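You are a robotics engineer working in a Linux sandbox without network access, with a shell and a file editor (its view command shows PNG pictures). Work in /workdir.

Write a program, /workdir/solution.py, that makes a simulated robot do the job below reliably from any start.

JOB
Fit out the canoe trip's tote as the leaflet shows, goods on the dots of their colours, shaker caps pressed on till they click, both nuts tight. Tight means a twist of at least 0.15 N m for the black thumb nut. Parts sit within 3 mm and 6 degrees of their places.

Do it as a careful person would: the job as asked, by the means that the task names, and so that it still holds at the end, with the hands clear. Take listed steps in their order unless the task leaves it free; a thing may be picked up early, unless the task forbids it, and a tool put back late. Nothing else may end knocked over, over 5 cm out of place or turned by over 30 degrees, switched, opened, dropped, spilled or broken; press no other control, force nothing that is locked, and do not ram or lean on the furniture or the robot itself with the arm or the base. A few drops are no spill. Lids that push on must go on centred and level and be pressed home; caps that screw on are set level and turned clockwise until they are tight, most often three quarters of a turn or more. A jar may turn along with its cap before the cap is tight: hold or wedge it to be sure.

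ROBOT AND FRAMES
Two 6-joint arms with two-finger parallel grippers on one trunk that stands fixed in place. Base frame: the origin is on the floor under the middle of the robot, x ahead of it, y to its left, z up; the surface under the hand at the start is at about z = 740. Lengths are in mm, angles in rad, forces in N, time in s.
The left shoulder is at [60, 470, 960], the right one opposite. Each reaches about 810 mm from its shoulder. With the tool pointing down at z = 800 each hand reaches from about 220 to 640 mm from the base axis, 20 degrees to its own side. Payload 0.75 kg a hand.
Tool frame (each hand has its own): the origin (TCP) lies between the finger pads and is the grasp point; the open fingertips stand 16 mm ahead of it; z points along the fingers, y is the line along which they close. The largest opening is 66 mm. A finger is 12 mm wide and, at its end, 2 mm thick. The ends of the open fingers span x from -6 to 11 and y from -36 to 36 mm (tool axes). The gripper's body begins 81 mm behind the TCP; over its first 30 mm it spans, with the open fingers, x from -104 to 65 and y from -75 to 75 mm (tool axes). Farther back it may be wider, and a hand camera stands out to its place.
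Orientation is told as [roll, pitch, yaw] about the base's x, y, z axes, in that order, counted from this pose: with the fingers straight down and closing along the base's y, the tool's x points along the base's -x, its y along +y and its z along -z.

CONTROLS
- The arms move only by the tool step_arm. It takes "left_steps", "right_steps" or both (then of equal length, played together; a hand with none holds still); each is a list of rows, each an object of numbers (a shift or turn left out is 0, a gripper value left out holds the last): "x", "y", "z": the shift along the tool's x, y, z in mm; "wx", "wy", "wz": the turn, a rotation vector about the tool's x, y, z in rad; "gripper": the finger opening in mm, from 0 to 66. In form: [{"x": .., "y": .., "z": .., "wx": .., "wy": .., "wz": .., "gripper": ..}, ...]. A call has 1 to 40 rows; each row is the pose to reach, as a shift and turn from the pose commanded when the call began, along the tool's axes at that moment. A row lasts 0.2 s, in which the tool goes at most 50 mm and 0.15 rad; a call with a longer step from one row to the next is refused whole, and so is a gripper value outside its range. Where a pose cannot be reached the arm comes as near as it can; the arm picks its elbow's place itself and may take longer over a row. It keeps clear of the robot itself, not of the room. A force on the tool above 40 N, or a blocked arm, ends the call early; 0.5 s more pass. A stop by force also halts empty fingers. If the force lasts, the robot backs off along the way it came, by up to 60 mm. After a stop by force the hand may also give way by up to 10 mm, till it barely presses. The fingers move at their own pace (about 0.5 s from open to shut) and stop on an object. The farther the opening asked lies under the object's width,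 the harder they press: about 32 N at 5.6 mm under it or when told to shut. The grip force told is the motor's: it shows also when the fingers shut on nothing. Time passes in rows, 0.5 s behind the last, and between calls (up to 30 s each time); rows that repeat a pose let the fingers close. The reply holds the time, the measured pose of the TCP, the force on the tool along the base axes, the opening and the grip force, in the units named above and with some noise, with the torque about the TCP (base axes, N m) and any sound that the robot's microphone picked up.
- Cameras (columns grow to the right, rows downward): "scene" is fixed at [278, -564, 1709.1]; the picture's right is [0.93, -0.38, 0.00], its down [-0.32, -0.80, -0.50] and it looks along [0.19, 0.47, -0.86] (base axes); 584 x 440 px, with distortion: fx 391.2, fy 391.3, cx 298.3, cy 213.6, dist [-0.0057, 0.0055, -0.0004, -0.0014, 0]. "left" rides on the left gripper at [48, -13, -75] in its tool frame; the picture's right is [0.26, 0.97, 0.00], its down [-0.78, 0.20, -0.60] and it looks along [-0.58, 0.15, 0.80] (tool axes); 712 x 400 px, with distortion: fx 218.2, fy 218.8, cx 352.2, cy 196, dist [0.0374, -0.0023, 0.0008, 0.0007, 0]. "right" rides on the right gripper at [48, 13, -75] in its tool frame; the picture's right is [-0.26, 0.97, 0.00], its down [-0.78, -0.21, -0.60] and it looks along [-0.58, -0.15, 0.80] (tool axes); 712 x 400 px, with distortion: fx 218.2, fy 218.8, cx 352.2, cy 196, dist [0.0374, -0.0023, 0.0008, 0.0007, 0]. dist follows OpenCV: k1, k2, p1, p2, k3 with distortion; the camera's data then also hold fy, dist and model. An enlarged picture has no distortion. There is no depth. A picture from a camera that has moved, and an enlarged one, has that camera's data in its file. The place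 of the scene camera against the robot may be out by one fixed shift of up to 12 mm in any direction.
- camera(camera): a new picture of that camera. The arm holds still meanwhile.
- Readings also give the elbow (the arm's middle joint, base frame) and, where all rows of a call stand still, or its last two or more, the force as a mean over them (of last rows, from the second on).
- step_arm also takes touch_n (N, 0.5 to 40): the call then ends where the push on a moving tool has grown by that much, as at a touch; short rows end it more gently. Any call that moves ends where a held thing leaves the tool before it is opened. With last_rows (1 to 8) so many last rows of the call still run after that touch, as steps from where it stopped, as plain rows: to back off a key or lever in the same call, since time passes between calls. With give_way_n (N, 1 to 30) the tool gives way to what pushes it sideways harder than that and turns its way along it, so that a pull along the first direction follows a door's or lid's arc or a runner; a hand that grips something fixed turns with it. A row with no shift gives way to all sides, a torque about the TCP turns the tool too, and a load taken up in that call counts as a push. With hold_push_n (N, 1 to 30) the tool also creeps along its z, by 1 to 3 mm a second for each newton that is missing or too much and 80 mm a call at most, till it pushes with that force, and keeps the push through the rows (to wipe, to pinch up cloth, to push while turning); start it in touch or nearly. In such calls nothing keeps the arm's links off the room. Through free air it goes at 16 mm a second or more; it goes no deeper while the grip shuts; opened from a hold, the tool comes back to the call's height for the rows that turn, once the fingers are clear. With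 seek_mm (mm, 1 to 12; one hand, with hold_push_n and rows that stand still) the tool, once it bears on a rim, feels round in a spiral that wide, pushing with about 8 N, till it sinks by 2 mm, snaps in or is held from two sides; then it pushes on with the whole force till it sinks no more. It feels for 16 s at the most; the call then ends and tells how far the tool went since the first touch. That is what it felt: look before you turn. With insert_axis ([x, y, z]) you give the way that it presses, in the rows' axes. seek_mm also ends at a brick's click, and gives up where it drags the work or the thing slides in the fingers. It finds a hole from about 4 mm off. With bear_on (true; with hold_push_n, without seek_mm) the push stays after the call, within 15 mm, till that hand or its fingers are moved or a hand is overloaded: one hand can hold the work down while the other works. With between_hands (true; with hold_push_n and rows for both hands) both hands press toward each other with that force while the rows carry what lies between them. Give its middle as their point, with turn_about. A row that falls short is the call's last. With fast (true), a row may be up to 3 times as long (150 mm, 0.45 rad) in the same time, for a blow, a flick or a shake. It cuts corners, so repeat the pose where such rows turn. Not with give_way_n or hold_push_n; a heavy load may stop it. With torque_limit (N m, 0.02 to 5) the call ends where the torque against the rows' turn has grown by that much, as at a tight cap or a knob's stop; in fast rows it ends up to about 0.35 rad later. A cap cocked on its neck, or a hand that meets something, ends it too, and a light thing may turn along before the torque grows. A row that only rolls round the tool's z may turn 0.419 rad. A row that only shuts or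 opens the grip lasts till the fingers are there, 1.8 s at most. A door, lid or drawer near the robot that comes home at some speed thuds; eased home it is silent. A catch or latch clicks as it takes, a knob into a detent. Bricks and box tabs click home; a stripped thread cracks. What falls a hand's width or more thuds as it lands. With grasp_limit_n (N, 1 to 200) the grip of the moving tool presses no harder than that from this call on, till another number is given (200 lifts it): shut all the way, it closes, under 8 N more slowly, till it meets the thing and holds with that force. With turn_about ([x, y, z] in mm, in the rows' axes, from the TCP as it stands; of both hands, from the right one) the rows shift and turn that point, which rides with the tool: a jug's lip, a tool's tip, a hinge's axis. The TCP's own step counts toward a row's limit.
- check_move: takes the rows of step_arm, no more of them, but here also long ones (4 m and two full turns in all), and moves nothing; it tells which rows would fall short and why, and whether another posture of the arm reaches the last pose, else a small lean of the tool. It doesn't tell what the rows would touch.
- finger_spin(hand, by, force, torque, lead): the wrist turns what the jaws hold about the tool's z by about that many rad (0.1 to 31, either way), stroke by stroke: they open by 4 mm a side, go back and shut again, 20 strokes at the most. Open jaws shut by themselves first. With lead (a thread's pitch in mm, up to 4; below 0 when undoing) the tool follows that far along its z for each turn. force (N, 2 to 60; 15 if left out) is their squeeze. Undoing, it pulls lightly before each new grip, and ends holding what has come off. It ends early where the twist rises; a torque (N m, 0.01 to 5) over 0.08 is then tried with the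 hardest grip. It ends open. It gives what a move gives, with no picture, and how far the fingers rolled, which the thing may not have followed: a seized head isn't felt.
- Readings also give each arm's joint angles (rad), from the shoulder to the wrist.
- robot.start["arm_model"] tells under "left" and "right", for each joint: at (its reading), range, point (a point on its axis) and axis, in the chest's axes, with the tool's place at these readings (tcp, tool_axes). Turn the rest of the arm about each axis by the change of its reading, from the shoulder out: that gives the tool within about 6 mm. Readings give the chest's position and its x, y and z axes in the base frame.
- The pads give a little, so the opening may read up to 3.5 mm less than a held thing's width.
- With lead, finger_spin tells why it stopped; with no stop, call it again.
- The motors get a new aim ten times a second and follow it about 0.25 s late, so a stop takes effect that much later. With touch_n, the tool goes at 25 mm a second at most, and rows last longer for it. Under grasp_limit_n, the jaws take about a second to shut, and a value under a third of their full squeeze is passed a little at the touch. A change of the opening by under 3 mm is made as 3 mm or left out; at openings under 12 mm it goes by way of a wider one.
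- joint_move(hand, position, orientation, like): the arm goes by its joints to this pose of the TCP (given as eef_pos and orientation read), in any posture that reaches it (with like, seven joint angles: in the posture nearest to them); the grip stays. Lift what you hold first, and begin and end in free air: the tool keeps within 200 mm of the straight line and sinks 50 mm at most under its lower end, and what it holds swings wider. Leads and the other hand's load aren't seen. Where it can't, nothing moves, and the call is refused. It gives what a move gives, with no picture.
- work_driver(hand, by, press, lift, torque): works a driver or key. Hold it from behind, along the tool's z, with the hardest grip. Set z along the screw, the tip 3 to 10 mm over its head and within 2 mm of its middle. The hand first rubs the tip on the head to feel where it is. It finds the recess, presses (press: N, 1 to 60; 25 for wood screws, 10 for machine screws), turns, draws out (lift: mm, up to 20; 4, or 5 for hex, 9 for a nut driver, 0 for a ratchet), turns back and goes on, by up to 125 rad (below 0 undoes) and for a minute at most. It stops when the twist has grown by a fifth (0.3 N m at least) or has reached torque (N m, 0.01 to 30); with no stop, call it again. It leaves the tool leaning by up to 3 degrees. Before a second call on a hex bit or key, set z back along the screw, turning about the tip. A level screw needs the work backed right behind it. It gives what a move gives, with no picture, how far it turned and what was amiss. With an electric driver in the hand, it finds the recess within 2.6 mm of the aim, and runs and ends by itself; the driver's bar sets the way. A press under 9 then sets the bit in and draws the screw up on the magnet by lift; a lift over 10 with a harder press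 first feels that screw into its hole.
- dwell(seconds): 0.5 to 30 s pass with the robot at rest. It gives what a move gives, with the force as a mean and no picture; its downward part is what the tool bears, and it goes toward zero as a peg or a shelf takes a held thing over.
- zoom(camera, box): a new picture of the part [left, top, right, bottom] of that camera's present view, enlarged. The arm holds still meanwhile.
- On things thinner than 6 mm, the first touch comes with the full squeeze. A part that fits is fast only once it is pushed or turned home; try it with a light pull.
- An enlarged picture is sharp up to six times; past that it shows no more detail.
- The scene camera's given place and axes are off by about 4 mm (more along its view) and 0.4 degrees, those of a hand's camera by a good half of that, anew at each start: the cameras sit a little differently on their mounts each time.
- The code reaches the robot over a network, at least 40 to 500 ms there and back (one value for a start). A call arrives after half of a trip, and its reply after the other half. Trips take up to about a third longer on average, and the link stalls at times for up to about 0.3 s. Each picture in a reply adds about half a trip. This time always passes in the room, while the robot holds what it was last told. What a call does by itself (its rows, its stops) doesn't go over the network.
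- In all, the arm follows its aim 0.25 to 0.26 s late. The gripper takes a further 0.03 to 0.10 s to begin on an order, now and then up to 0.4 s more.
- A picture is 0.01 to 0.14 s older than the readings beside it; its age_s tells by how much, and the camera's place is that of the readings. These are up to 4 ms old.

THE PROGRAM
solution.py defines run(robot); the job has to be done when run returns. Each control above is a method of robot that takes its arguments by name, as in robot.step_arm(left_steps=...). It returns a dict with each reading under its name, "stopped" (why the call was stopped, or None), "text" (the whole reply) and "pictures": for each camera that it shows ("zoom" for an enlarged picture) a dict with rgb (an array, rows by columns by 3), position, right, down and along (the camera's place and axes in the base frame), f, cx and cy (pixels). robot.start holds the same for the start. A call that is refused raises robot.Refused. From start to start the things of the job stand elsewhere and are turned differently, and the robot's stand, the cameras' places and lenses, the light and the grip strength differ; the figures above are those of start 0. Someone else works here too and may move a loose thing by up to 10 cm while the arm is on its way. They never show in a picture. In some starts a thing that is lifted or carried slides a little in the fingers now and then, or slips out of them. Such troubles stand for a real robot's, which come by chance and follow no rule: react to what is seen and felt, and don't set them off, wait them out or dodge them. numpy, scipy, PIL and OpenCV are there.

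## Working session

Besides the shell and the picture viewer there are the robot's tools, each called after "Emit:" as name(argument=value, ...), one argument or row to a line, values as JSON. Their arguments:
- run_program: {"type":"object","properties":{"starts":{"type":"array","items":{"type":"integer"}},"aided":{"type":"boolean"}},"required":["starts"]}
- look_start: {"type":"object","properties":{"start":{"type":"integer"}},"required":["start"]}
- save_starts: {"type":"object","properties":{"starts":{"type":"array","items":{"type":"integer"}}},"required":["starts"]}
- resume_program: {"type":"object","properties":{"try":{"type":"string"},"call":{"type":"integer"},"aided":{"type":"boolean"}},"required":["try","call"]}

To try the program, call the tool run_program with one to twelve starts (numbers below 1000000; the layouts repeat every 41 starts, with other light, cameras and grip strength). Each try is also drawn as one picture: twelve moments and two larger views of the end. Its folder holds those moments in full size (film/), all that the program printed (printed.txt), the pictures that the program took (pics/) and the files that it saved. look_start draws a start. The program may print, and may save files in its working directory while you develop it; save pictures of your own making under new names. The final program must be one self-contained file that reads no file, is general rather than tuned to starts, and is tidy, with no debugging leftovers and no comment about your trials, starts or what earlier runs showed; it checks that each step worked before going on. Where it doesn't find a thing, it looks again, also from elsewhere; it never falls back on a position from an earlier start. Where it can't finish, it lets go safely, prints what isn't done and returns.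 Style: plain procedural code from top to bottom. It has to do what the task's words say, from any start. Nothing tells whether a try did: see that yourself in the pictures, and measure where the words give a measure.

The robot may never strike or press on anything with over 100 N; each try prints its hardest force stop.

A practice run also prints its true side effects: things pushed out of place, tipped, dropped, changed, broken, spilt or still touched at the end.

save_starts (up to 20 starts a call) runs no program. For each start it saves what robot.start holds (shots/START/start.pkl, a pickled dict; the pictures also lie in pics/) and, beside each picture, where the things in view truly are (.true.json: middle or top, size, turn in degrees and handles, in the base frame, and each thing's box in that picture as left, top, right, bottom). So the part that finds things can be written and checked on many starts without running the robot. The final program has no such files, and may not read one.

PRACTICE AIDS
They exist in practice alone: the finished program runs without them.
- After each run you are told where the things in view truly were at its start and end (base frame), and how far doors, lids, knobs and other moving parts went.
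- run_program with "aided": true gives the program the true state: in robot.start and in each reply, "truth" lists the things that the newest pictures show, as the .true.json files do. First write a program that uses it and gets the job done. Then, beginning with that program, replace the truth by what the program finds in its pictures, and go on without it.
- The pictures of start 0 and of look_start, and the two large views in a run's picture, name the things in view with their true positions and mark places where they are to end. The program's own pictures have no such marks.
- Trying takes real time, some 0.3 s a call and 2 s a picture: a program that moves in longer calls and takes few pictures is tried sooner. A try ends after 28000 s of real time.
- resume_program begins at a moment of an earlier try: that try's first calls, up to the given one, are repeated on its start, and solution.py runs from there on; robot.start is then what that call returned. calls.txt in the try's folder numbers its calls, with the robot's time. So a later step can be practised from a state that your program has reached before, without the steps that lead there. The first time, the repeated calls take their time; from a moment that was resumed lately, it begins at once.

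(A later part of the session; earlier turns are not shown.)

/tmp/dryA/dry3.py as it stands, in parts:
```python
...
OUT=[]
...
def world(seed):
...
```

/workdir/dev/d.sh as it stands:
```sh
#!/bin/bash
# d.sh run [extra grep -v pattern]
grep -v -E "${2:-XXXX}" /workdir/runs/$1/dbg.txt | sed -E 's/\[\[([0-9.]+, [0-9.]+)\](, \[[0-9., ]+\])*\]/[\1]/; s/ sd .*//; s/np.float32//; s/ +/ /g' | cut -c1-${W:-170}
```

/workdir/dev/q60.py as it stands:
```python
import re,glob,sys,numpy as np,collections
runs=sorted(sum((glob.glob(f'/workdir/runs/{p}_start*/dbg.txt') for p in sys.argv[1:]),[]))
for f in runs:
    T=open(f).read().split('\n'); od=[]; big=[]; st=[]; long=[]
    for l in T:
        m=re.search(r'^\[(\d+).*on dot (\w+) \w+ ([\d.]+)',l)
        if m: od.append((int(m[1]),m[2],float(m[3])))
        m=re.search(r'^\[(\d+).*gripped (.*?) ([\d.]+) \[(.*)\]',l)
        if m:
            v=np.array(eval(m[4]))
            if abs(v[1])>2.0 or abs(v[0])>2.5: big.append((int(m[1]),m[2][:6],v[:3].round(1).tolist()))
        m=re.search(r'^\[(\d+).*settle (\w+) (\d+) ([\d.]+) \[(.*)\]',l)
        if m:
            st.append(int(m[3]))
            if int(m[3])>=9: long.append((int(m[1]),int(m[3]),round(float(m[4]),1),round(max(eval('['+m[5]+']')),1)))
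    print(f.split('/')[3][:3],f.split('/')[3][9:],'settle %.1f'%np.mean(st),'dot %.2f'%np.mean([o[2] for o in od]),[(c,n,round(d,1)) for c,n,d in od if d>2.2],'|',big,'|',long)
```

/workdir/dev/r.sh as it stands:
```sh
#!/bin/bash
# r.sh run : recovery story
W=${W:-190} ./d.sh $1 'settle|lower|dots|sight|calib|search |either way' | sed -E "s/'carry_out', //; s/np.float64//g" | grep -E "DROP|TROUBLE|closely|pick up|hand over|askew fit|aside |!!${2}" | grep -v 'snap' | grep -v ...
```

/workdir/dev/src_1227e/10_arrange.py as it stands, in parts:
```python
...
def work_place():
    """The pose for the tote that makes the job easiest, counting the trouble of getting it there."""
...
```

```bash
cd /workdir/dev; pkill -f dry3.py; cat > q66.py <<'EOF'
from dry3 import *
import cProfile,pstats
world(int(sys.argv[1])); t0=time.time()
pr=cProfile.Profile(); pr.enable(); W=work_place(); pr.disable()
print(time.time()-t0,OUT)
pstats.Stats(pr).sort_stats('cumtime').print_stats(14)
EOF
time python3 -c "
import numpy as np,time
t=time.time(); s=0
for i in range(10**7): s+=i
print(time.time()-t)"; timeout 500 python3 q66.py 11 2>&1 | cut -c1-160 | head -30
```

```text
0.7805900573730469
28.096280813217163 [('work place', 125, np.float64(2.1019080459073187), array([405.54082095,  10.        ]), -114.00000000000001, False)]
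         20278667 function calls (20278655 primitive calls) in 28.093 seconds

   Ordered by: cumulative time
   List reduced from 188 to 14 due to restriction <14>

   ncalls  tottime  percall  cumtime  percall filename:lineno(function)
        1    0.024    0.024   28.096   28.096 /workdir/solution.py:2301(work_place)
      125    0.010    0.000   27.090    0.217 /workdir/solution.py:2281(work_cost)
      553    0.257    0.000   26.838    0.049 /workdir/solution.py:1728(best_carry)
    63893    0.745    0.000   24.601    0.000 /workdir/solution.py:1705(stances)
    24824    0.074    0.000   18.833    0.001 /workdir/solution.py:1694(room_at)
308597/308585    0.107    0.000   13.881    0.000 {built-in method builtins.min}
    75369    0.045    0.000   13.873    0.000 /workdir/solution.py:696(room_for)
   229032    0.160    0.000   13.766    0.000 /workdir/solution.py:697(<genexpr>)
   153664    0.142    0.000   12.264    0.000 /workdir/solution.py:692(gap)
   153664    4.235    0.000   11.833    0.000 /workdir/solution.py:683(gaps)
    24834    0.071    0.000    8.234    0.000 /workdir/solution.py:700(off_base)
  1105493    7.029    0.000    7.029    0.000 {method 'reduce' of 'numpy.ufunc' objects}
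   486348    0.190    0.000    3.886    0.000 {method 'max' of 'numpy.ndarray' objects}


real	0m0.914s
user	0m0.970s
sys	0m0.020s
```

Emit:
run_program(
  starts=[229,230,231,232,233,234,263,264,267,269,248,256],
)

```text
start 229: the program ran to its end; ended at 2096 s after 1080 calls; force stops 0; side effects: none; picture: runs/062_start229/film.png
truly, at the start (base frame, mm): plywood tote middle [466.0, -92.0, 828.0], turned -90.0 degrees; long divider middle [470.0, 120.0, 778.0], turned 0.0 degrees; short divider middle [470.0, 160.0, 778.0], turned 0.0 degrees; short divider middle [470.0, 200.0, 778.0], turned 0.0 degrees; short divider middle [470.0, 240.0, 778.0], turned 0.0 degrees; salt shaker middle [318.0, -418.0, 782.0], turned 156.0 degrees; pepper shaker middle [514.0, -296.0, 782.0], turned 166.0 degrees; cinnamon shaker middle [640.0, -589.0, 782.0], turned -156.0 degrees; chili shaker middle [398.0, -292.0, 782.0], turned 92.0 degrees; oil flask middle [706.0, -450.0, 797.0], turned -80.0 degrees; syrup flask middle [615.0, -72.0, 797.0], turned -164.0 degrees; soap flask middle [543.0, -597.0, 797.0], turned -110.0 degrees; match tin middle [632.0, -144.0, 787.0], turned -99.0 degrees; carrying bar middle [303.0, -33.0, 748.0], turned -91.0 degrees; shaker cap middle [475.0, -482.0, 747.0], turned -122.0 degrees; shaker cap middle [600.0, -421.0, 747.0], turned 129.0 degrees
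truly, at the end (base frame, mm): plywood tote middle [391.0, -71.0, 828.0], turned -103.0 degrees; long divider middle [392.0, -71.0, 779.0], turned 77.0 degrees; short divider middle [377.0, -135.0, 779.0], turned -13.0 degrees; short divider middle [391.0, -71.0, 779.0], turned -13.0 degrees; short divider middle [407.0, -7.0, 779.0], turned -13.0 degrees; salt shaker middle [381.0, 34.0, 791.0], turned -171.0 degrees; pepper shaker middle [367.0, -31.0, 791.0], turned -167.0 degrees; cinnamon shaker middle [352.0, -96.0, 791.0], turned 91.0 degrees; chili shaker middle [337.0, -160.0, 791.0], turned 59.0 degrees; oil flask middle [447.0, 19.0, 806.0], turned -13.0 degrees; syrup flask middle [431.0, -46.0, 806.0], turned -150.0 degrees; soap flask middle [417.0, -109.0, 806.0], turned -53.0 degrees; match tin middle [401.0, -175.0, 796.0], turned 167.0 degrees; carrying bar middle [392.0, -70.0, 898.0], turned 77.0 degrees; shaker cap middle [352.0, -96.0, 831.0], turned -75.0 degrees; shaker cap middle [381.0, 34.0, 831.0], turned -177.0 degrees
Mishap: the left hand was stopped on its way.
Mishap: the right hand was stopped on its way.
Mishap: the cap isn't where it was.

start 230: the program ran to its end; ended at 1964 s after 1010 calls; force stops 0; side effects: none; picture: runs/062_start230/film.png
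truly, at the start (base frame, mm): plywood tote middle [464.0, 37.0, 828.0], turned -113.0 degrees; long divider middle [420.0, 270.0, 778.0], turned 0.0 degrees; short divider middle [420.0, 310.0, 778.0], turned 0.0 degrees; short divider middle [420.0, 350.0, 778.0], turned 0.0 degrees; short divider middle [420.0, 390.0, 778.0], turned 0.0 degrees; salt shaker middle [463.0, -469.0, 782.0], turned -123.0 degrees; pepper shaker middle [494.0, -284.0, 782.0], turned 45.0 degrees; cinnamon shaker middle [468.0, -186.0, 782.0], turned -140.0 degrees; chili shaker middle [382.0, -241.0, 782.0], turned 74.0 degrees; oil flask middle [692.0, -230.0, 797.0], turned -7.0 degrees; syrup flask middle [454.0, -361.0, 797.0], turned -94.0 degrees; soap flask middle [626.0, -299.0, 797.0], turned 98.0 degrees; match tin middle [618.0, -418.0, 787.0], turned 61.0 degrees; carrying bar middle [247.0, 74.0, 748.0], turned -88.0 degrees; shaker cap middle [284.0, -164.0, 747.0], turned 62.0 degrees; shaker cap middle [263.0, -264.0, 747.0], turned -84.0 degrees
truly, at the end (base frame, mm): plywood tote middle [383.0, 32.0, 828.0], turned -100.0 degrees; long divider middle [384.0, 31.0, 779.0], turned -100.0 degrees; short divider middle [372.0, -34.0, 779.0], turned -10.0 degrees; short divider middle [384.0, 31.0, 779.0], turned -10.0 degrees; short divider middle [396.0, 96.0, 779.0], turned -10.0 degrees; salt shaker middle [370.0, 135.0, 791.0], turned -34.0 degrees; pepper shaker middle [356.0, 68.0, 791.0], turned 74.0 degrees; cinnamon shaker middle [345.0, 5.0, 791.0], turned -122.0 degrees; chili shaker middle [333.0, -60.0, 791.0], turned 43.0 degrees; oil flask middle [434.0, 123.0, 806.0], turned 102.0 degrees; syrup flask middle [422.0, 59.0, 806.0], turned -55.0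 degrees; soap flask middle [410.0, -7.0, 806.0], turned 136.0 degrees; match tin middle [398.0, -72.0, 796.0], turned 120.0 degrees; carrying bar middle [384.0, 31.0, 898.0], turned -100.0 degrees; shaker cap middle [356.0, 68.0, 831.0], turned 70.0 degrees; shaker cap middle [345.0, 5.0, 831.0], turned -76.0 degrees
Mishap: the cap isn't where it was.

start 231: the program ran to its end; ended at 1890 s after 883 calls; force stops 0; side effects: none; picture: runs/062_start231/film.png
truly, at the start (base frame, mm): plywood tote middle [412.0, 72.0, 828.0], turned -85.0 degrees; long divider middle [420.0, 270.0, 778.0], turned 0.0 degrees; short divider middle [420.0, 310.0, 778.0], turned 0.0 degrees; short divider middle [420.0, 350.0, 778.0], turned 0.0 degrees; short divider middle [420.0, 390.0, 778.0], turned 0.0 degrees; salt shaker middle [559.0, -197.0, 782.0], turned 146.0 degrees; pepper shaker middle [474.0, -227.0, 782.0], turned 176.0 degrees; cinnamon shaker middle [620.0, -287.0, 782.0], turned 176.0 degrees; chili shaker middle [291.0, -326.0, 782.0], turned -11.0 degrees; oil flask middle [469.0, -356.0, 797.0], turned 105.0 degrees; syrup flask middle [569.0, -104.0, 797.0], turned 76.0 degrees; soap flask middle [394.0, -168.0, 797.0], turned 58.0 degrees; match tin middle [597.0, 34.0, 787.0], turned -128.0 degrees; carrying bar middle [268.0, 84.0, 748.0], turned -84.0 degrees; shaker cap middle [273.0, -161.0, 747.0], turned 150.0 degrees; shaker cap middle [269.0, -234.0, 747.0], turned -92.0 degrees
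truly, at the end (base frame, mm): plywood tote middle [412.0, 72.0, 828.0], turned -85.0 degrees; long divider middle [412.0, 72.0, 779.0], turned 95.0 degrees; short divider middle [418.0, 6.0, 779.0], turned 5.0 degrees; short divider middle [412.0, 72.0, 779.0], turned 5.0 degrees; short divider middle [407.0, 137.0, 779.0], turned 5.0 degrees; salt shaker middle [371.0, 167.0, 791.0], turned -99.0 degrees; pepper shaker middle [375.0, 102.0, 791.0], turned -169.0 degrees; cinnamon shaker middle [381.0, 36.0, 791.0], turned -148.0 degrees; chili shaker middle [387.0, -29.0, 791.0], turned -35.0 degrees; oil flask middle [437.0, 173.0, 806.0], turned -80.0 degrees; syrup flask middle [442.0, 109.0, 806.0], turned 91.0 degrees; soap flask middle [448.0, 42.0, 806.0], turned 73.0 degrees; match tin middle [454.0, -25.0, 796.0], turned -152.0 degrees; carrying bar middle [413.0, 72.0, 898.0], turned -85.0 degrees; shaker cap middle [375.0, 102.0, 831.0], turned 145.0 degrees; shaker cap middle [381.0, 36.0, 831.0], turned -87.0 degrees

start 232: the program ran to its end; ended at 1857 s after 873 calls; force stops 0; side effects: none; picture: runs/062_start232/film.png
truly, at the start (base frame, mm): plywood tote middle [483.0, 22.0, 828.0], turned -91.0 degrees; long divider middle [470.0, 220.0, 778.0], turned 0.0 degrees; short divider middle [470.0, 260.0, 778.0], turned 0.0 degrees; short divider middle [470.0, 300.0, 778.0], turned 0.0 degrees; short divider middle [470.0, 340.0, 778.0], turned 0.0 degrees; salt shaker middle [311.0, -326.0, 782.0], turned 69.0 degrees; pepper shaker middle [543.0, -211.0, 782.0], turned 142.0 degrees; cinnamon shaker middle [640.0, -60.0, 782.0], turned 16.0 degrees; chili shaker middle [463.0, -307.0, 782.0], turned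 111.0 degrees; oil flask middle [569.0, -298.0, 797.0], turned 129.0 degrees; syrup flask middle [782.0, -323.0, 797.0], turned -23.0 degrees; soap flask middle [690.0, -327.0, 797.0], turned 75.0 degrees; match tin middle [487.0, -401.0, 787.0], turned 2.0 degrees; carrying bar middle [324.0, -51.0, 748.0], turned -89.0 degrees; shaker cap middle [384.0, -214.0, 747.0], turned -14.0 degrees; shaker cap middle [608.0, -405.0, 747.0], turned -151.0 degrees
truly, at the end (base frame, mm): plywood tote middle [351.0, 31.0, 828.0], turned -89.0 degrees; long divider middle [351.0, 32.0, 779.0], turned -89.0 degrees; short divider middle [351.0, -35.0, 779.0], turned 0.0 degrees; short divider middle [351.0, 31.0, 779.0], turned 1.0 degrees; short divider middle [350.0, 97.0, 779.0], turned 1.0 degrees; salt shaker middle [315.0, 129.0, 791.0], turned 120.0 degrees; pepper shaker middle [318.0, 64.0, 791.0], turned 173.0 degrees; cinnamon shaker middle [317.0, -2.0, 791.0], turned 36.0 degrees; chili shaker middle [318.0, -69.0, 791.0], turned 101.0 degrees; oil flask middle [382.0, 132.0, 806.0], turned -170.0 degrees; syrup flask middle [383.0, 64.0, 806.0], turned 77.0 degrees; soap flask middle [384.0, -1.0, 806.0], turned 115.0 degrees; match tin middle [385.0, -67.0, 796.0], turned 62.0 degrees; carrying bar middle [351.0, 31.0, 898.0], turned -89.0 degrees; shaker cap middle [318.0, 64.0, 831.0], turned 7.0 degrees; shaker cap middle [318.0, -69.0, 831.0], turned -91.0 degrees

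start 233: the program ran to its end; ended at 1812 s after 908 calls; force stops 0; side effects: none; picture: runs/062_start233/film.png
truly, at the start (base frame, mm): plywood tote middle [431.0, 52.0, 828.0], turned -90.0 degrees; long divider middle [420.0, 270.0, 778.0], turned 0.0 degrees; short divider middle [420.0, 310.0, 778.0], turned 0.0 degrees; short divider middle [420.0, 350.0, 778.0], turned 0.0 degrees; short divider middle [420.0, 390.0, 778.0], turned 0.0 degrees; salt shaker middle [279.0, -396.0, 782.0], turned 1.0 degrees; pepper shaker middle [582.0, 125.0, 782.0], turned 44.0 degrees; cinnamon shaker middle [386.0, -466.0, 782.0], turned -113.0 degrees; chili shaker middle [428.0, -237.0, 782.0], turned -16.0 degrees; oil flask middle [527.0, -285.0, 797.0], turned 160.0 degrees; syrup flask middle [615.0, -392.0, 797.0], turned -85.0 degrees; soap flask middle [593.0, -153.0, 797.0], turned 107.0 degrees; match tin middle [559.0, 10.0, 787.0], turned 164.0 degrees; carrying bar middle [292.0, 45.0, 748.0], turned -100.0 degrees; shaker cap middle [413.0, -163.0, 747.0], turned -179.0 degrees; shaker cap middle [349.0, -310.0, 747.0], turned 162.0 degrees
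truly, at the end (base frame, mm): plywood tote middle [323.0, 69.0, 828.0], turned -78.0 degrees; long divider middle [323.0, 69.0, 779.0], turned -78.0 degrees; short divider middle [336.0, 4.0, 779.0], turned 12.0 degrees; short divider middle [322.0, 69.0, 779.0], turned 12.0 degrees; short divider middle [310.0, 133.0, 779.0], turned 11.0 degrees; salt shaker middle [272.0, 159.0, 791.0], turned 103.0 degrees; pepper shaker middle [283.0, 94.0, 791.0], turned 26.0 degrees; cinnamon shaker middle [297.0, 30.0, 791.0], turned -51.0 degrees; chili shaker middle [310.0, -35.0, 791.0], turned -34.0 degrees; oil flask middle [335.0, 173.0, 806.0], turned 62.0 degrees; syrup flask middle [349.0, 108.0, 806.0], turned -33.0 degrees; soap flask middle [362.0, 44.0, 806.0], turned 139.0 degrees; match tin middle [375.0, -21.0, 796.0], turned 137.0 degrees; carrying bar middle [323.0, 69.0, 898.0], turned -78.0 degrees; shaker cap middle [297.0, 30.0, 831.0], turned -157.0 degrees; shaker cap middle [272.0, 159.0, 831.0], turned -97.0 degrees

start 234: the program ran to its end; ended at 2136 s after 910 calls; force stops 0; side effects: none; picture: runs/062_start234/film.png
truly, at the start (base frame, mm): plywood tote middle [401.0, 43.0, 828.0], turned -95.0 degrees; long divider middle [420.0, 270.0, 778.0], turned 0.0 degrees; short divider middle [420.0, 310.0, 778.0], turned 0.0 degrees; short divider middle [420.0, 350.0, 778.0], turned 0.0 degrees; short divider middle [420.0, 390.0, 778.0], turned 0.0 degrees; salt shaker middle [442.0, -262.0, 782.0], turned -59.0 degrees; pepper shaker middle [456.0, -347.0, 782.0], turned -122.0 degrees; cinnamon shaker middle [376.0, -421.0, 782.0], turned -11.0 degrees; chili shaker middle [435.0, -169.0, 782.0],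 turned 70.0 degrees; oil flask middle [553.0, -19.0, 797.0], turned 9.0 degrees; syrup flask middle [675.0, -221.0, 797.0], turned 102.0 degrees; soap flask middle [610.0, -336.0, 797.0], turned 16.0 degrees; match tin middle [537.0, -314.0, 787.0], turned -177.0 degrees; carrying bar middle [283.0, 71.0, 748.0], turned 89.0 degrees; shaker cap middle [278.0, -234.0, 747.0], turned 160.0 degrees; shaker cap middle [477.0, -444.0, 747.0], turned -31.0 degrees
truly, at the end (base frame, mm): plywood tote middle [400.0, 43.0, 828.0], turned -95.0 degrees; long divider middle [400.0, 43.0, 779.0], turned -95.0 degrees; short divider middle [394.0, -23.0, 779.0], turned -5.0 degrees; short divider middle [400.0, 43.0, 779.0], turned -5.0 degrees; short divider middle [407.0, 109.0, 779.0], turned -5.0 degrees; salt shaker middle [376.0, 144.0, 791.0], turned 36.0 degrees; pepper shaker middle [370.0, 79.0, 791.0], turned -87.0 degrees; cinnamon shaker middle [364.0, 14.0, 791.0], turned 45.0 degrees; chili shaker middle [359.0, -51.0, 791.0], turned 24.0 degrees; oil flask middle [442.0, 138.0, 806.0], turned 34.0 degrees; syrup flask middle [437.0, 73.0, 806.0], turned 127.0 degrees; soap flask middle [431.0, 8.0, 806.0], turned 52.0 degrees; match tin middle [426.0, -58.0, 796.0], turned -132.0 degrees; carrying bar middle [400.0, 43.0, 898.0], turned 85.0 degrees; shaker cap middle [370.0, 79.0, 831.0], turned 178.0 degrees; shaker cap middle [359.0, -51.0, 831.0], turned 34.0 degrees

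start 263: the program ran to its end; ended at 2001 s after 994 calls; force stops 0; side effects: none; picture: runs/062_start263/film.png
truly, at the start (base frame, mm): plywood tote middle [412.0, 44.0, 828.0], turned -88.0 degrees; long divider middle [420.0, 270.0, 778.0], turned 0.0 degrees; short divider middle [420.0, 310.0, 778.0], turned 0.0 degrees; short divider middle [420.0, 350.0, 778.0], turned 0.0 degrees; short divider middle [420.0, 390.0, 778.0], turned 0.0 degrees; salt shaker middle [342.0, -260.0, 782.0], turned 19.0 degrees; pepper shaker middle [506.0, -460.0, 782.0], turned 111.0 degrees; cinnamon shaker middle [485.0, -234.0, 782.0], turned -156.0 degrees; chili shaker middle [368.0, -156.0, 782.0], turned -101.0 degrees; oil flask middle [694.0, -343.0, 797.0], turned -66.0 degrees; syrup flask middle [548.0, 113.0, 797.0], turned -150.0 degrees; soap flask middle [431.0, -319.0, 797.0], turned -36.0 degrees; match tin middle [670.0, -210.0, 787.0], turned 131.0 degrees; carrying bar middle [270.0, -9.0, 748.0], turned -85.0 degrees; shaker cap middle [566.0, -156.0, 747.0], turned -140.0 degrees; shaker cap middle [270.0, -279.0, 747.0], turned -96.0 degrees
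truly, at the end (base frame, mm): plywood tote middle [413.0, 45.0, 828.0], turned -88.0 degrees; long divider middle [413.0, 44.0, 779.0], turned 92.0 degrees; short divider middle [415.0, -22.0, 779.0], turned 2.0 degrees; short divider middle [413.0, 44.0, 779.0], turned 2.0 degrees; short divider middle [410.0, 110.0, 779.0], turned 2.0 degrees; salt shaker middle [375.0, 142.0, 791.0], turned 62.0 degrees; pepper shaker middle [378.0, 76.0, 791.0], turned 164.0 degrees; cinnamon shaker middle [380.0, 9.0, 791.0], turned -134.0 degrees; chili shaker middle [384.0, -55.0, 791.0], turned -149.0 degrees; oil flask middle [442.0, 144.0, 806.0], turned -15.0 degrees; syrup flask middle [445.0, 79.0, 806.0], turned -158.0 degrees; soap flask middle [448.0, 13.0, 806.0], turned -3.0 degrees; match tin middle [449.0, -54.0, 796.0], turned 103.0 degrees; carrying bar middle [413.0, 44.0, 898.0], turned -88.0 degrees; shaker cap middle [380.0, 9.0, 831.0], turned -119.0 degrees; shaker cap middle [378.0, 76.0, 831.0], turned -124.0 degrees

start 264: the program ran to its end; ended at 2098 s after 963 calls; force stops 0; side effects: none; picture: runs/062_start264/film.png
truly, at the start (base frame, mm): plywood tote middle [418.0, 8.0, 828.0], turned -88.0 degrees; long divider middle [420.0, 220.0, 778.0], turned 0.0 degrees; short divider middle [420.0, 260.0, 778.0], turned 0.0 degrees; short divider middle [420.0, 300.0, 778.0], turned 0.0 degrees; short divider middle [420.0, 340.0, 778.0], turned 0.0 degrees; salt shaker middle [446.0, -375.0, 782.0], turned -86.0 degrees; pepper shaker middle [350.0, -376.0, 782.0], turned -22.0 degrees; cinnamon shaker middle [366.0, -276.0, 782.0], turned -82.0 degrees; chili shaker middle [587.0, -81.0, 782.0], turned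 -95.0 degrees; oil flask middle [569.0, -490.0, 797.0], turned -97.0 degrees; syrup flask middle [582.0, 20.0, 797.0], turned -79.0 degrees; soap flask middle [661.0, -304.0, 797.0], turned 86.0 degrees; match tin middle [539.0, -326.0, 787.0], turned -78.0 degrees; carrying bar middle [255.0, -7.0, 748.0], turned -87.0 degrees; shaker cap middle [487.0, -448.0, 747.0], turned -32.0 degrees; shaker cap middle [385.0, -199.0, 747.0], turned 17.0 degrees
truly, at the end (base frame, mm): plywood tote middle [404.0, 29.0, 828.0], turned -91.0 degrees; long divider middle [404.0, 29.0, 779.0], turned 89.0 degrees; short divider middle [402.0, -37.0, 779.0], turned -1.0 degrees; short divider middle [404.0, 29.0, 779.0], turned -1.0 degrees; short divider middle [405.0, 95.0, 779.0], turned -1.0 degrees; salt shaker middle [374.0, 130.0, 791.0], turned -18.0 degrees; pepper shaker middle [371.0, 63.0, 791.0], turned 16.0 degrees; cinnamon shaker middle [369.0, -3.0, 791.0], turned -63.0 degrees; chili shaker middle [368.0, -68.0, 791.0], turned 174.0 degrees; oil flask middle [439.0, 127.0, 806.0], turned -45.0 degrees; syrup flask middle [437.0, 60.0, 806.0], turned -79.0 degrees; soap flask middle [436.0, -3.0, 806.0], turned 115.0 degrees; match tin middle [434.0, -71.0, 796.0], turned -27.0 degrees; carrying bar middle [404.0, 30.0, 898.0], turned -91.0 degrees; shaker cap middle [368.0, -68.0, 831.0], turned -13.0 degrees; shaker cap middle [371.0, 63.0, 831.0], turned 35.0 degrees
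Mishap: the left hand was stopped on its way.

start 267: the program ran to its end; ended at 1795 s after 907 calls; force stops 0; side effects: none; picture: runs/062_start267/film.png
truly, at the start (base frame, mm): plywood tote middle [425.0, -32.0, 828.0], turned 90.0 degrees; long divider middle [420.0, 170.0, 778.0], turned 0.0 degrees; short divider middle [420.0, 210.0, 778.0], turned 0.0 degrees; short divider middle [420.0, 250.0, 778.0], turned 0.0 degrees; short divider middle [420.0, 290.0, 778.0], turned 0.0 degrees; salt shaker middle [451.0, -257.0, 782.0], turned 8.0 degrees; pepper shaker middle [558.0, 6.0, 782.0], turned -54.0 degrees; cinnamon shaker middle [607.0, -238.0, 782.0], turned 136.0 degrees; chili shaker middle [582.0, -539.0, 782.0], turned -57.0 degrees; oil flask middle [433.0, -544.0, 797.0], turned 117.0 degrees; syrup flask middle [361.0, -236.0, 797.0], turned -136.0 degrees; soap flask middle [534.0, -356.0, 797.0], turned 126.0 degrees; match tin middle [570.0, -75.0, 787.0], turned -12.0 degrees; carrying bar middle [265.0, -27.0, 748.0], turned -89.0 degrees; shaker cap middle [362.0, -360.0, 747.0], turned -24.0 degrees; shaker cap middle [272.0, -307.0, 747.0], turned -134.0 degrees
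truly, at the end (base frame, mm): plywood tote middle [318.0, -20.0, 828.0], turned 79.0 degrees; long divider middle [319.0, -20.0, 779.0], turned -101.0 degrees; short divider middle [305.0, -84.0, 779.0], turned 169.0 degrees; short divider middle [319.0, -20.0, 779.0], turned -11.0 degrees; short divider middle [332.0, 45.0, 779.0], turned -11.0 degrees; salt shaker middle [330.0, -123.0, 791.0], turned 26.0 degrees; pepper shaker middle [345.0, -58.0, 791.0], turned 4.0 degrees; cinnamon shaker middle [357.0, 5.0, 791.0], turned -166.0 degrees; chili shaker middle [370.0, 71.0, 791.0], turned 41.0 degrees; oil flask middle [267.0, -110.0, 806.0], turned -166.0 degrees; syrup flask middle [281.0, -45.0, 806.0], turned -109.0 degrees; soap flask middle [293.0, 20.0, 806.0], turned 174.0 degrees; match tin middle [306.0, 85.0, 796.0], turned 15.0 degrees; carrying bar middle [318.0, -20.0, 898.0], turned -101.0 degrees; shaker cap middle [357.0, 5.0, 831.0], turned 3.0 degrees; shaker cap middle [345.0, -58.0, 831.0], turned -127.0 degrees

start 269: the program ran to its end; ended at 2558 s after 1277 calls; force stops 0; side effects: none; picture: runs/062_start269/film.png
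truly, at the start (base frame, mm): plywood tote middle [459.0, -1.0, 828.0], turned -86.0 degrees; long divider middle [470.0, 220.0, 778.0], turned 0.0 degrees; short divider middle [470.0, 260.0, 778.0], turned 0.0 degrees; short divider middle [470.0, 300.0, 778.0], turned 0.0 degrees; short divider middle [470.0, 340.0, 778.0], turned 0.0 degrees; salt shaker middle [690.0, -412.0, 782.0], turned -80.0 degrees; pepper shaker middle [537.0, -218.0, 782.0], turned -15.0 degrees; cinnamon shaker middle [497.0, -351.0, 782.0], turned -112.0 degrees; chili shaker middle [430.0, -221.0, 782.0], turned 103.0 degrees; oil flask middle [619.0, -123.0, 797.0], turned 2.0 degrees; syrup flask middle [624.0, 3.0, 797.0], turned -146.0 degrees; soap flask middle [618.0, -234.0, 797.0], turned -41.0 degrees; match tin middle [715.0, -274.0, 787.0], turned 138.0 degrees; carrying bar middle [312.0, 16.0, 748.0], turned -93.0 degrees; shaker cap middle [347.0, -219.0, 747.0], turned 133.0 degrees; shaker cap middle [333.0, -485.0, 747.0], turned -116.0 degrees
truly, at the end (base frame, mm): plywood tote middle [348.0, 36.0, 828.0], turned -92.0 degrees; long divider middle [348.0, 36.0, 779.0], turned -92.0 degrees; short divider middle [346.0, -30.0, 779.0], turned -2.0 degrees; short divider middle [348.0, 36.0, 779.0], turned -2.0 degrees; short divider middle [351.0, 101.0, 779.0], turned -2.0 degrees; salt shaker middle [318.0, 136.0, 791.0], turned -33.0 degrees; pepper shaker middle [315.0, 69.0, 791.0], turned 14.0 degrees; cinnamon shaker middle [313.0, 5.0, 791.0], turned -74.0 degrees; chili shaker middle [312.0, -62.0, 791.0], turned 81.0 degrees; oil flask middle [384.0, 134.0, 806.0], turned 40.0 degrees; syrup flask middle [383.0, 67.0, 806.0], turned -138.0 degrees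; soap flask middle [380.0, 2.0, 806.0], turned -13.0 degrees; match tin middle [378.0, -64.0, 796.0], turned -98.0 degrees; carrying bar middle [348.0, 35.0, 898.0], turned -92.0 degrees; shaker cap middle [315.0, 69.0, 831.0], turned 152.0 degrees; shaker cap middle [318.0, 136.0, 831.0], turned 12.0 degrees
Mishap: the left hand was stopped on its way.
Mishap: the bar isn't in the fingers.

start 248: the program ran to its end; ended at 2455 s after 1077 calls; force stops 0; side effects: none; picture: runs/062_start248/film.png
truly, at the start (base frame, mm): plywood tote middle [471.0, 44.0, 828.0], turned 49.0 degrees; long divider middle [420.0, 270.0, 778.0], turned 0.0 degrees; short divider middle [420.0, 310.0, 778.0], turned 0.0 degrees; short divider middle [420.0, 350.0, 778.0], turned 0.0 degrees; short divider middle [420.0, 390.0, 778.0], turned 0.0 degrees; salt shaker middle [740.0, -184.0, 782.0], turned 7.0 degrees; pepper shaker middle [463.0, -428.0, 782.0], turned 60.0 degrees; cinnamon shaker middle [648.0, -184.0, 782.0], turned -91.0 degrees; chili shaker middle [381.0, -172.0, 782.0], turned -100.0 degrees; oil flask middle [429.0, -291.0, 797.0], turned -115.0 degrees; syrup flask middle [278.0, -325.0, 797.0], turned 82.0 degrees; soap flask middle [459.0, -205.0, 797.0], turned 91.0 degrees; match tin middle [558.0, -179.0, 787.0], turned -78.0 degrees; carrying bar middle [268.0, 80.0, 748.0], turned -86.0 degrees; shaker cap middle [270.0, -169.0, 747.0], turned -157.0 degrees; shaker cap middle [293.0, -253.0, 747.0], turned -13.0 degrees
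truly, at the end (base frame, mm): plywood tote middle [304.0, 72.0, 828.0], turned 91.0 degrees; long divider middle [304.0, 72.0, 779.0], turned -89.0 degrees; short divider middle [304.0, 6.0, 779.0], turned 1.0 degrees; short divider middle [304.0, 72.0, 779.0], turned 1.0 degrees; short divider middle [303.0, 138.0, 779.0], turned 1.0 degrees; salt shaker middle [337.0, -27.0, 791.0], turned 128.0 degrees; cinnamon shaker middle [337.0, 105.0, 791.0], turned -20.0 degrees; chili shaker middle [334.0, 171.0, 791.0], turned -129.0 degrees; oil flask middle [273.0, -27.0, 806.0], turned -65.0 degrees; syrup flask middle [271.0, 38.0, 806.0], turned 113.0 degrees; soap flask middle [270.0, 104.0, 806.0], turned 131.0 degrees; match tin middle [270.0, 170.0, 796.0], turned -78.0 degrees; carrying bar middle [304.0, 71.0, 898.0], turned -89.0 degrees; shaker cap middle [338.0, 39.0, 831.0], turned -148.0 degrees; shaker cap middle [334.0, 171.0, 831.0], turned -42.0 degrees; shaker cap middle [337.0, -27.0, 831.0], turned -139.0 degrees
Mishap: the bar isn't where it was.

start 256: the program ran to its end; ended at 2257 s after 974 calls; force stops 0; side effects: none; picture: runs/062_start256/film.png
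truly, at the start (base frame, mm): plywood tote middle [407.0, 44.0, 828.0], turned 93.0 degrees; long divider middle [420.0, 270.0, 778.0], turned 0.0 degrees; short divider middle [420.0, 310.0, 778.0], turned 0.0 degrees; short divider middle [420.0, 350.0, 778.0], turned 0.0 degrees; short divider middle [420.0, 390.0, 778.0], turned 0.0 degrees; salt shaker middle [469.0, -201.0, 782.0], turned -69.0 degrees; pepper shaker middle [547.0, 131.0, 782.0], turned -178.0 degrees; cinnamon shaker middle [332.0, -447.0, 782.0], turned 145.0 degrees; chili shaker middle [255.0, -427.0, 782.0], turned 101.0 degrees; oil flask middle [267.0, -327.0, 797.0], turned -137.0 degrees; syrup flask middle [556.0, -126.0, 797.0], turned -16.0 degrees; soap flask middle [546.0, -438.0, 797.0], turned 75.0 degrees; match tin middle [478.0, -359.0, 787.0], turned 129.0 degrees; carrying bar middle [269.0, 37.0, 748.0], turned -89.0 degrees; shaker cap middle [357.0, -162.0, 747.0], turned -109.0 degrees; shaker cap middle [265.0, -202.0, 747.0], turned -174.0 degrees
truly, at the end (base frame, mm): plywood tote middle [365.0, 74.0, 828.0], turned 66.0 degrees; long divider middle [365.0, 74.0, 779.0], turned -114.0 degrees; short divider middle [339.0, 14.0, 779.0], turned -24.0 degrees; short divider middle [365.0, 74.0, 779.0], turned -24.0 degrees; short divider middle [392.0, 134.0, 779.0], turned -24.0 degrees; salt shaker middle [356.0, -29.0, 791.0], turned -63.0 degrees; pepper shaker middle [382.0, 31.0, 791.0], turned 158.0 degrees; cinnamon shaker middle [409.0, 90.0, 791.0], turned 152.0 degrees; chili shaker middle [436.0, 151.0, 791.0], turned -93.0 degrees; oil flask middle [295.0, -3.0, 806.0], turned -111.0 degrees; syrup flask middle [323.0, 59.0, 806.0], turned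 11.0 degrees; soap flask middle [349.0, 119.0, 806.0], turned 132.0 degrees; match tin middle [376.0, 179.0, 796.0], turned -124.0 degrees; carrying bar middle [365.0, 73.0, 898.0], turned -114.0 degrees; shaker cap middle [382.0, 31.0, 831.0], turned -93.0 degrees; shaker cap middle [409.0, 91.0, 831.0], turned 142.0 degrees
Mishap: the cap isn't where it was.
```

```bash
cd /workdir/dev; cp -r src src_1227f; for s in 229 230 264 269 248 256; do echo == $s; N=12 W=170 ./r.sh 062_start$s | grep -v aside; done; python3 q60.py 062 | cut -c1-120; for r in /workdir/runs/062_start*; do echo $(basename $r) $(grep -c 'press 10' $r/dbg.txt) $(grep 'twists' $r/dbg.txt | tail -n 30 | sed -E 's/.*, ([0-9.-]+)\] .*/\1/' | tr '\n' ' ' | cut -c1-100); done
```

```text
== 229
[99 188s] !! left ['heard: thud', 'stopped in row 7 (left hand): the held thing left the tool; the commanded pose is now the measured one']
[147 278s] closely bar 0.6499999761581421 504 [505.96, 427.77, 739.67, 0.31, 0.18, 29.87]
[439 828s] !! right ['heard: thud', 'stopped in row 8 (right hand): the held thing left the tool; the commanded pose is now the measured one']
[439 828s] TROUBLE the right hand was stopped on its way ['put_good', 'travel', 'follow']
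[488 919s] closely cinnamon shaker 0.699999988079071 223 [677.79, -595.98, 763.42, 19.79, 90.3, -19.16]
[488 919s] pick up cinnamon shaker right [-9.41, 0.0, 20.3, 0.0, 60.0, 0.0] 47.8 [696.5, -604.6, 772.16, 32.61, 148.78, -8.18]
[490 924s] askew fit [0.6, 0.46, 0.51] [0.41, 0.02, -0.21, -0.14, -0.97, -0.0]
[497 933s] hand over right cinnamon shaker [-9.9, -0.01, 19.84, -0.11, 57.88, -0.09] [0.96, 1.15, 70.0, -76.07, 163.14, 0.0] [0.64, 0.18, 1.48, 0.49, 0.92, -0.77]
[501 948s] askew fit [0.56, 0.52, 0.46] [0.03, -0.24, -0.53, -0.34, -0.04, -0.0]
[671 1286s] TROUBLE the cap isn't where it was ['put_cap', 'fetch', 'take', 'grasp', 'look_before_grasp', 'fit_standing']
== 230
[597 1159s] TROUBLE the cap isn't where it was ['put_cap', 'fetch', 'take', 'grasp', 'look_before_grasp', 'fit_standing']
== 264
[185 379s] !! left ['stopped in row 8 (left hand): the held thing left the tool; the commanded pose is now the measured one']
[185 379s] TROUBLE the left hand was stopped on its way ['put_short_divider', 'slot_in', 'travel', 'follow']
[232 474s] closely short divider 0.9200000166893005 376 [415.11, 301.78, 748.44, -0.5, 0.02, -0.07]
[232 474s] closely short divider 0.8399999737739563 346 [415.15, 302.35, 808.49, 179.48, -0.14, -0.08]
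[232 474s] pick up short divider left [22.5, 0.0, 52.0, 0.0, 180.0, 0.0] 5.0 [437.63, 302.21, 800.42, -0.1, -179.98, 0.78]
[234 479s] askew fit [0.85, 0.82, 0.76] [-1.53, 4.21, 1.85, 4.29, 0.44, -0.07]
== 269
[739 1444s] !! left ['stopped in row 1 (left hand): the held thing left the tool; the commanded pose is now the measured one']
[739 1444s] TROUBLE the left hand was stopped on its way ['put_bar', 'slot_in', 'travel', 'follow']
[787 1510s] closely bar 0.41999998688697815 506 [481.97, 379.23, 742.6, 4.89, -0.39, -0.58]
[787 1510s] pick up bar left [78.5, -0.0, 19.5, -180.0, 0.0, 0.0] 24.0 [560.33, 376.76, 762.53, -175.11, 0.89, -0.59]
[790 1520s] askew fit [0.57, 0.54, 0.52] [0.11, -0.13, -5.41, 0.16, 1.31, 0.13]
[810 1561s] TROUBLE the bar isn't in the fingers ['set_right', 'pick_up', 'grasp']
[859 1657s] closely bar 0.8999999761581421 420 [482.33, 363.25, 756.14, -90.93, 2.79, -1.47]
[859 1657s] pick up bar left [-11.05, -11.5, 8.0, 0.0, 127.28, 127.28] 16.0 [471.85, 371.95, 767.66, -4.23, -179.11, 1.48]
[861 1661s] askew fit [0.88, 0.84, 0.78] [-3.19, -2.29, -0.12, 1.5, -0.06, 0.1]
[868 1671s] hand over left bar [-11.58, -15.09, 8.08, 1.48, -127.23, -126.17] [53.55, 0.0, 19.28, -0.0, -168.0, -0.0] [0.62, 0.18, 1.44, 0.56, 0.95, -2.76]
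[874 1690s] askew fit [0.82, 0.79, 0.73] [-1.52, 0.61, 1.95, 0.64, -0.89, 0.52]
== 248
== 256
[477 1099s] TROUBLE the cap isn't where it was ['put_cap', 'fetch', 'take', 'grasp', 'look_before_grasp', 'fit_standing']
062 229 settle 2.8 dot 0.67 [] | [(793, 'nut', [-0.1, -2.2, 1.5])] | [(192, 9, 0.7, 0.5), (282, 10, 0.2, 0.2), (656, 10,
062 230 settle 3.5 dot 0.77 [] | [] | [(217, 13, 0.5, -0.5), (234, 9, 0.7, -0.6), (338, 10, 1.3, 1.9), (501, 9, 0.9, -1.
062 231 settle 2.4 dot 0.93 [] | [(419, 'salt s', [-2.6, -0.4, 3.2]), (460, 'cap', [1.5, 2.1, 0.8])] | []
062 232 settle 2.5 dot 0.93 [] | [] | [(570, 14, 1.7, 0.5)]
062 233 settle 2.8 dot 0.77 [] | [] | [(179, 12, 1.1, -0.8), (484, 9, 1.1, -1.8)]
062 234 settle 2.4 dot 0.95 [] | [(396, 'salt s', [2.5, -0.5, 2.8])] | []
062 248 settle 2.8 dot 0.83 [] | [(604, 'cap', [-3.3, -1.4, -0.1])] | []
062 256 settle 2.5 dot 0.82 [] | [] | []
062 263 settle 2.8 dot 0.94 [(463, 'pepper', 2.3), (566, 'salt', 4.3)] | [(248, 'syrup ', [2.8, -0.0, 4.6])] | [(551, 12
062 264 settle 2.5 dot 1.01 [(537, 'pepper', 3.0)] | [(239, 'short ', [0.2, -2.3, 0.2])] | [(288, 9, 0.8, 0.1), (408, 9,
062 267 settle 2.8 dot 0.62 [] | [(341, 'match ', [2.6, 1.3, 3.9])] | [(537, 9, 0.5, 0.3)]
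062 269 settle 4.2 dot 0.91 [(607, 'pepper', 4.0)] | [(808, 'bar', [2.0, 10.1, -3.3])] | [(145, 9, 0.8, -1.2), (197, 14,
062_start229 1 0.29 0.35 0.4 [1075 2088s] twists [0.33] 0.07
062_start230 0 0.29 0.28 0.31 0.31
062_start231 0 0.33 [773 1661s] twists [0.28] 0.07 0.35 0.29
062_start232 0 0.28 0.29 0.29 0.33
062_start233 0 0.29 0.38 0.33 0.35
062_start234 0 0.32 0.28 0.31 0.31
062_start248 0 0.28 -0.01 0.29 0.3
062_start256 0 0.3 0.29 0.3 0.28
062_start263 0 0.36 0.29 0.29 -0.23
062_start264 0 0.32 0.34 0.29 [958 2088s] twists [0.32] 0.06
062_start267 0 0.31 0.32 0.19 -0.06
062_start269 0 0.29 [1160 2326s] twists [0.3] 0.06 0.29 0.33
```

```bash
cd /workdir/dev; for s in 248 263 267; do echo == $s; grep -E 'twists|nut height|!!' /workdir/runs/062_start$s/dbg.txt | tail -n 22 | grep -B1 -A1 -E 'twists' | sed -E 's/np.float(64|32)//g; s/ +/ /g' | cut -c1-170; done; grep -h "heard" /workdir/runs/06[012]_*/dbg.txt | sed -E "s/.*heard: ([a-z, ]+).*/\1/" | sort | uniq -c
```

```text
== 248
[928 2134s] !! right ['stopped in row 11 (right hand): the torque grew by the amount asked; the commanded pose is now the measured one']
[934 2144s] twists [0.15, 0.14, 0.2, 0.26, 0.27, 0.28] 0.08
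[939 2151s] nut height 0.72 [-0.17, 0.32, 1.25]
[944 2163s] !! right ['stopped in row 2 (right hand): the torque grew by the amount asked; the commanded pose is now the measured one']
[958 2187s] twists [0.16, 0.16, 0.21, 0.19, 0.21, 0.2, 0.24, 0.1, 0.14, 0.09, 0.14, 0.21, 0.16, -0.01] 0.08
[961 2190s] nut height 0.92 [-0.2, 0.36, 1.18]
--
[1046 2401s] !! left ['stopped in row 11 (left hand): the torque grew by the amount asked; the commanded pose is now the measured one']
[1055 2416s] twists [0.01, 0.1, 0.14, 0.11, 0.16, 0.17, 0.18, 0.27, 0.29] 0.08
[1060 2423s] nut height 0.87 [0.71, -0.01, 1.22]
[1064 2432s] !! left ['stopped in row 2 (left hand): the torque grew by the amount asked; the commanded pose is now the measured one']
[1072 2445s] twists [0.06, 0.08, 0.13, 0.16, 0.15, 0.16, 0.22, 0.3] 0.08
[1075 2448s] nut height 0.86 [0.65, -0.06, 1.16]
== 263
[852 1728s] !! right ['stopped in row 11 (right hand): the torque grew by the amount asked; the commanded pose is now the measured one']
[858 1736s] twists [0.2, 0.19, 0.21, 0.24, 0.27, 0.36] 0.08
[863 1743s] nut height 0.76 [-0.02, -1.53, 1.4]
[867 1751s] !! right ['stopped in row 3 (right hand): the torque grew by the amount asked; the commanded pose is now the measured one']
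[871 1757s] twists [0.18, 0.19, 0.24, 0.29] 0.08
[874 1760s] nut height 0.81 [-0.1, -1.54, 1.37]
--
[958 1944s] !! left ['stopped in row 11 (left hand): the torque grew by the amount asked; the commanded pose is now the measured one']
[966 1956s] twists [0.11, 0.12, 0.16, 0.12, 0.19, 0.25, 0.27, 0.29] 0.08
[971 1962s] nut height 0.82 [-0.42, -0.06, 0.65]
[975 1971s] !! left ['stopped in row 2 (left hand): the torque grew by the amount asked; the commanded pose is now the measured one']
[989 1992s] twists [0.12, 0.13, 0.14, 0.22, 0.2, 0.19, 0.08, -0.09, -0.05, 0.01, 0.03, 0.03, 0.17, -0.23] 0.08
[992 1995s] nut height 0.83 [-0.64, -0.1, 0.08]
== 267
[755 1503s] !! right ['stopped in row 11 (right hand): the torque grew by the amount asked; the commanded pose is now the measured one']
[766 1518s] twists [0.09, 0.14, 0.15, 0.12, 0.1, 0.08, 0.16, 0.19, 0.25, 0.24, 0.31] 0.08
[771 1525s] nut height 0.74 [-0.52, 0.01, 0.17]
[775 1533s] !! right ['stopped in row 2 (right hand): the torque grew by the amount asked; the commanded pose is now the measured one']
[777 1535s] twists [0.24, 0.32] 0.08
[780 1538s] nut height 0.73 [-0.52, 0.05, -0.26]
--
[865 1732s] !! left ['stopped in row 12 (left hand): the torque grew by the amount asked; the commanded pose is now the measured one']
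[879 1752s] twists [0.13, 0.15, 0.21, 0.21, 0.27, 0.26, 0.27, 0.23, 0.21, 0.14, 0.14, 0.17, 0.17, 0.19] 0.08
[884 1758s] nut height 0.85 [0.89, 0.23, -0.46]
[888 1766s] !! left ['stopped in row 2 (left hand): the torque grew by the amount asked; the commanded pose is now the measured one']
[902 1787s] twists [0.14, 0.17, 0.2, 0.2, 0.25, 0.19, -0.0, 0.02, 0.05, 0.02, 0.14, -0.19, -0.12, -0.06] 0.08
[905 1790s] nut height 0.87 [0.01, 0.39, 1.25]
    143 snap
      5 thud
```

View /workdir/runs/062_start267/film.png

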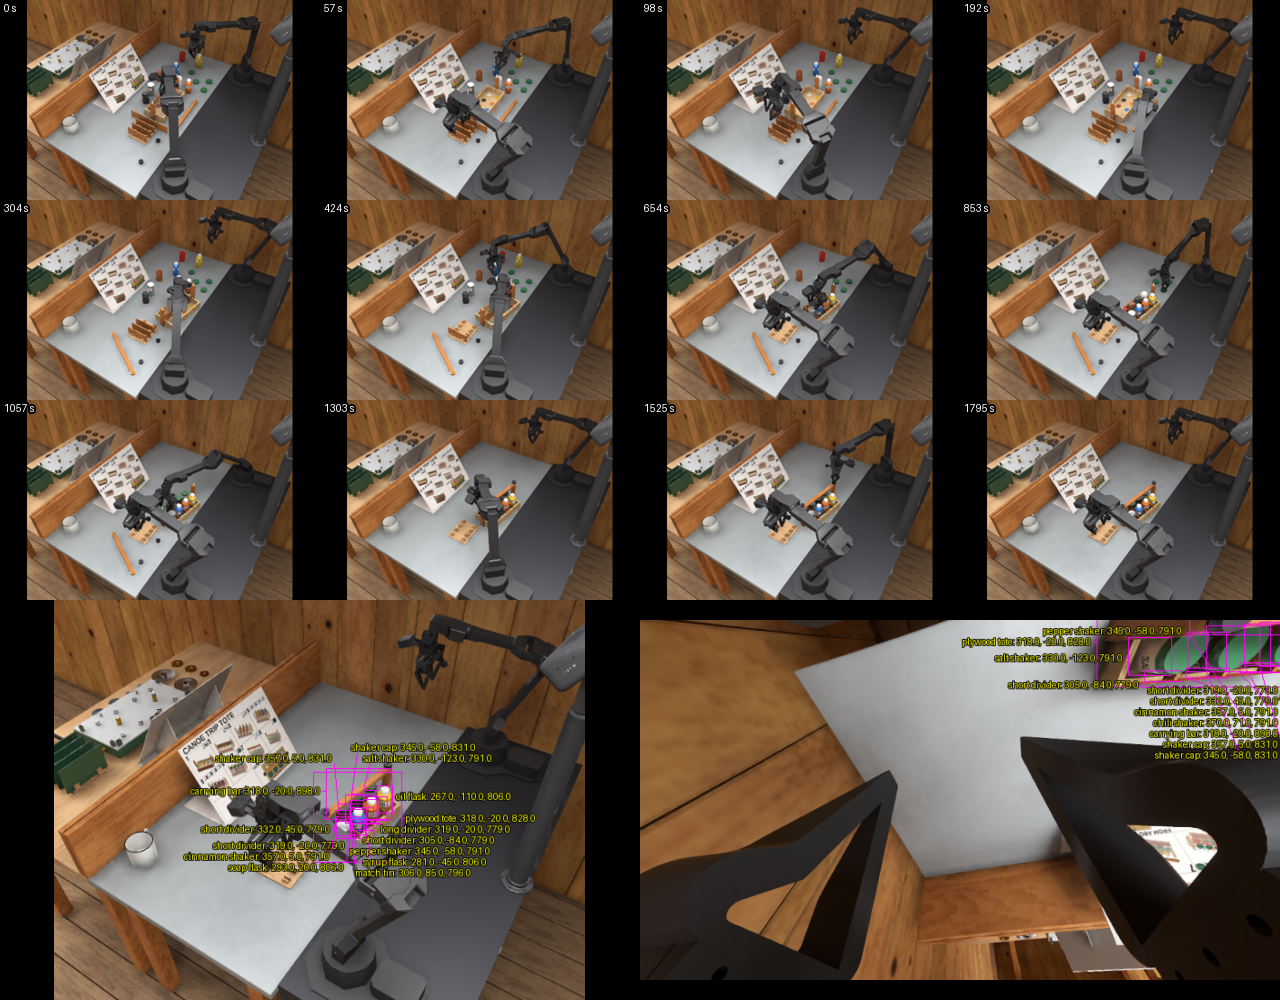

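```bash
cd /workdir/dev; f() { W=150 ./d.sh $1 'dots|sight|calib|search' | awk -F'[][ ]' -v a=$2 -v b=$3 '$2>=a && $2<=b' | sed -E "s/np.float64//g" | grep -vE 'fit tote|KEEP' | cut -c1-130; }; echo 263; f 062_start263 552 567; echo 264; f 062_start264 522 538; echo 269; f 062_start269 590 608
```

```text
263
[552 1110s] lower -2.5 [2.08, 0.32, -0.59, 0.13, -0.56, 0.21] [2.4, 6.1, 3.6]
[555 1117s] settle right 3 0.35 [1.48]
[556 1118s] lower -2.5 [2.7, -0.52, 2.73, 0.08, -0.68, 0.18] [-1.5, -1.2, -0.8]
[559 1125s] settle right 3 0.66 [-1.13]
[560 1126s] lower -2.5 [1.97, -0.33, 1.31, -0.02, -0.57, 0.01] [0.3, 1.8, 0.1]
[561 1129s] settle right 1 0.69 [0.08]
[562 1130s] lower -2.5 [-0.18, -0.24, -0.01, 0.16, -0.16, 0.12] [-3.6, -6.6, -0.1]
[566 1134s] rider salt shaker 0.86 [-2.55, -3.3, -0.28]
[566 1134s] on dot salt shaker 4.31
[566 1134s] plan salt shaker left 0.83 12.0 False [374.42, 141.36, 749.47]
264
[523 1128s] settle right 3 0.8 [-1.14]
[524 1130s] lower -2.5 [1.77, -0.48, -0.34, -0.0, -0.36, 0.18] [2.1, 2.7, 7.0]
[532 1149s] settle right 8 0.51 [-1.55]
[533 1151s] lower -2.5 [0.27, 0.65, -0.04, -0.01, -0.07, 0.06] [-1.3, -3.5, 4.1]
[537 1157s] rider pepper shaker 0.79 [-1.81, -2.64, -0.18]
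[537 1157s] on dot pepper shaker 3.05
[537 1157s] plan pepper shaker left 0.53 6.0 False [369.19, 64.86, 749.3]
269
[596 1167s] settle right 11 1.17 [-0.19]
[597 1168s] lower -2.5 [1.49, 0.29, 0.62, -0.06, -0.27, -0.05] [-0.1, -1.0, 4.4]
[602 1179s] settle right 5 0.67 [-0.09]
[603 1180s] lower -2.5 [0.3, 0.47, 0.91, -0.05, -0.1, -0.11] [-1.9, -5.3, 4.4]
[607 1186s] rider pepper shaker 0.74 [-2.09, -3.67, 0.12]
[607 1186s] on dot pepper shaker 3.95
[607 1186s] plan pepper shaker left 0.52 6.0 False [322.25, 61.66, 749.29]
```

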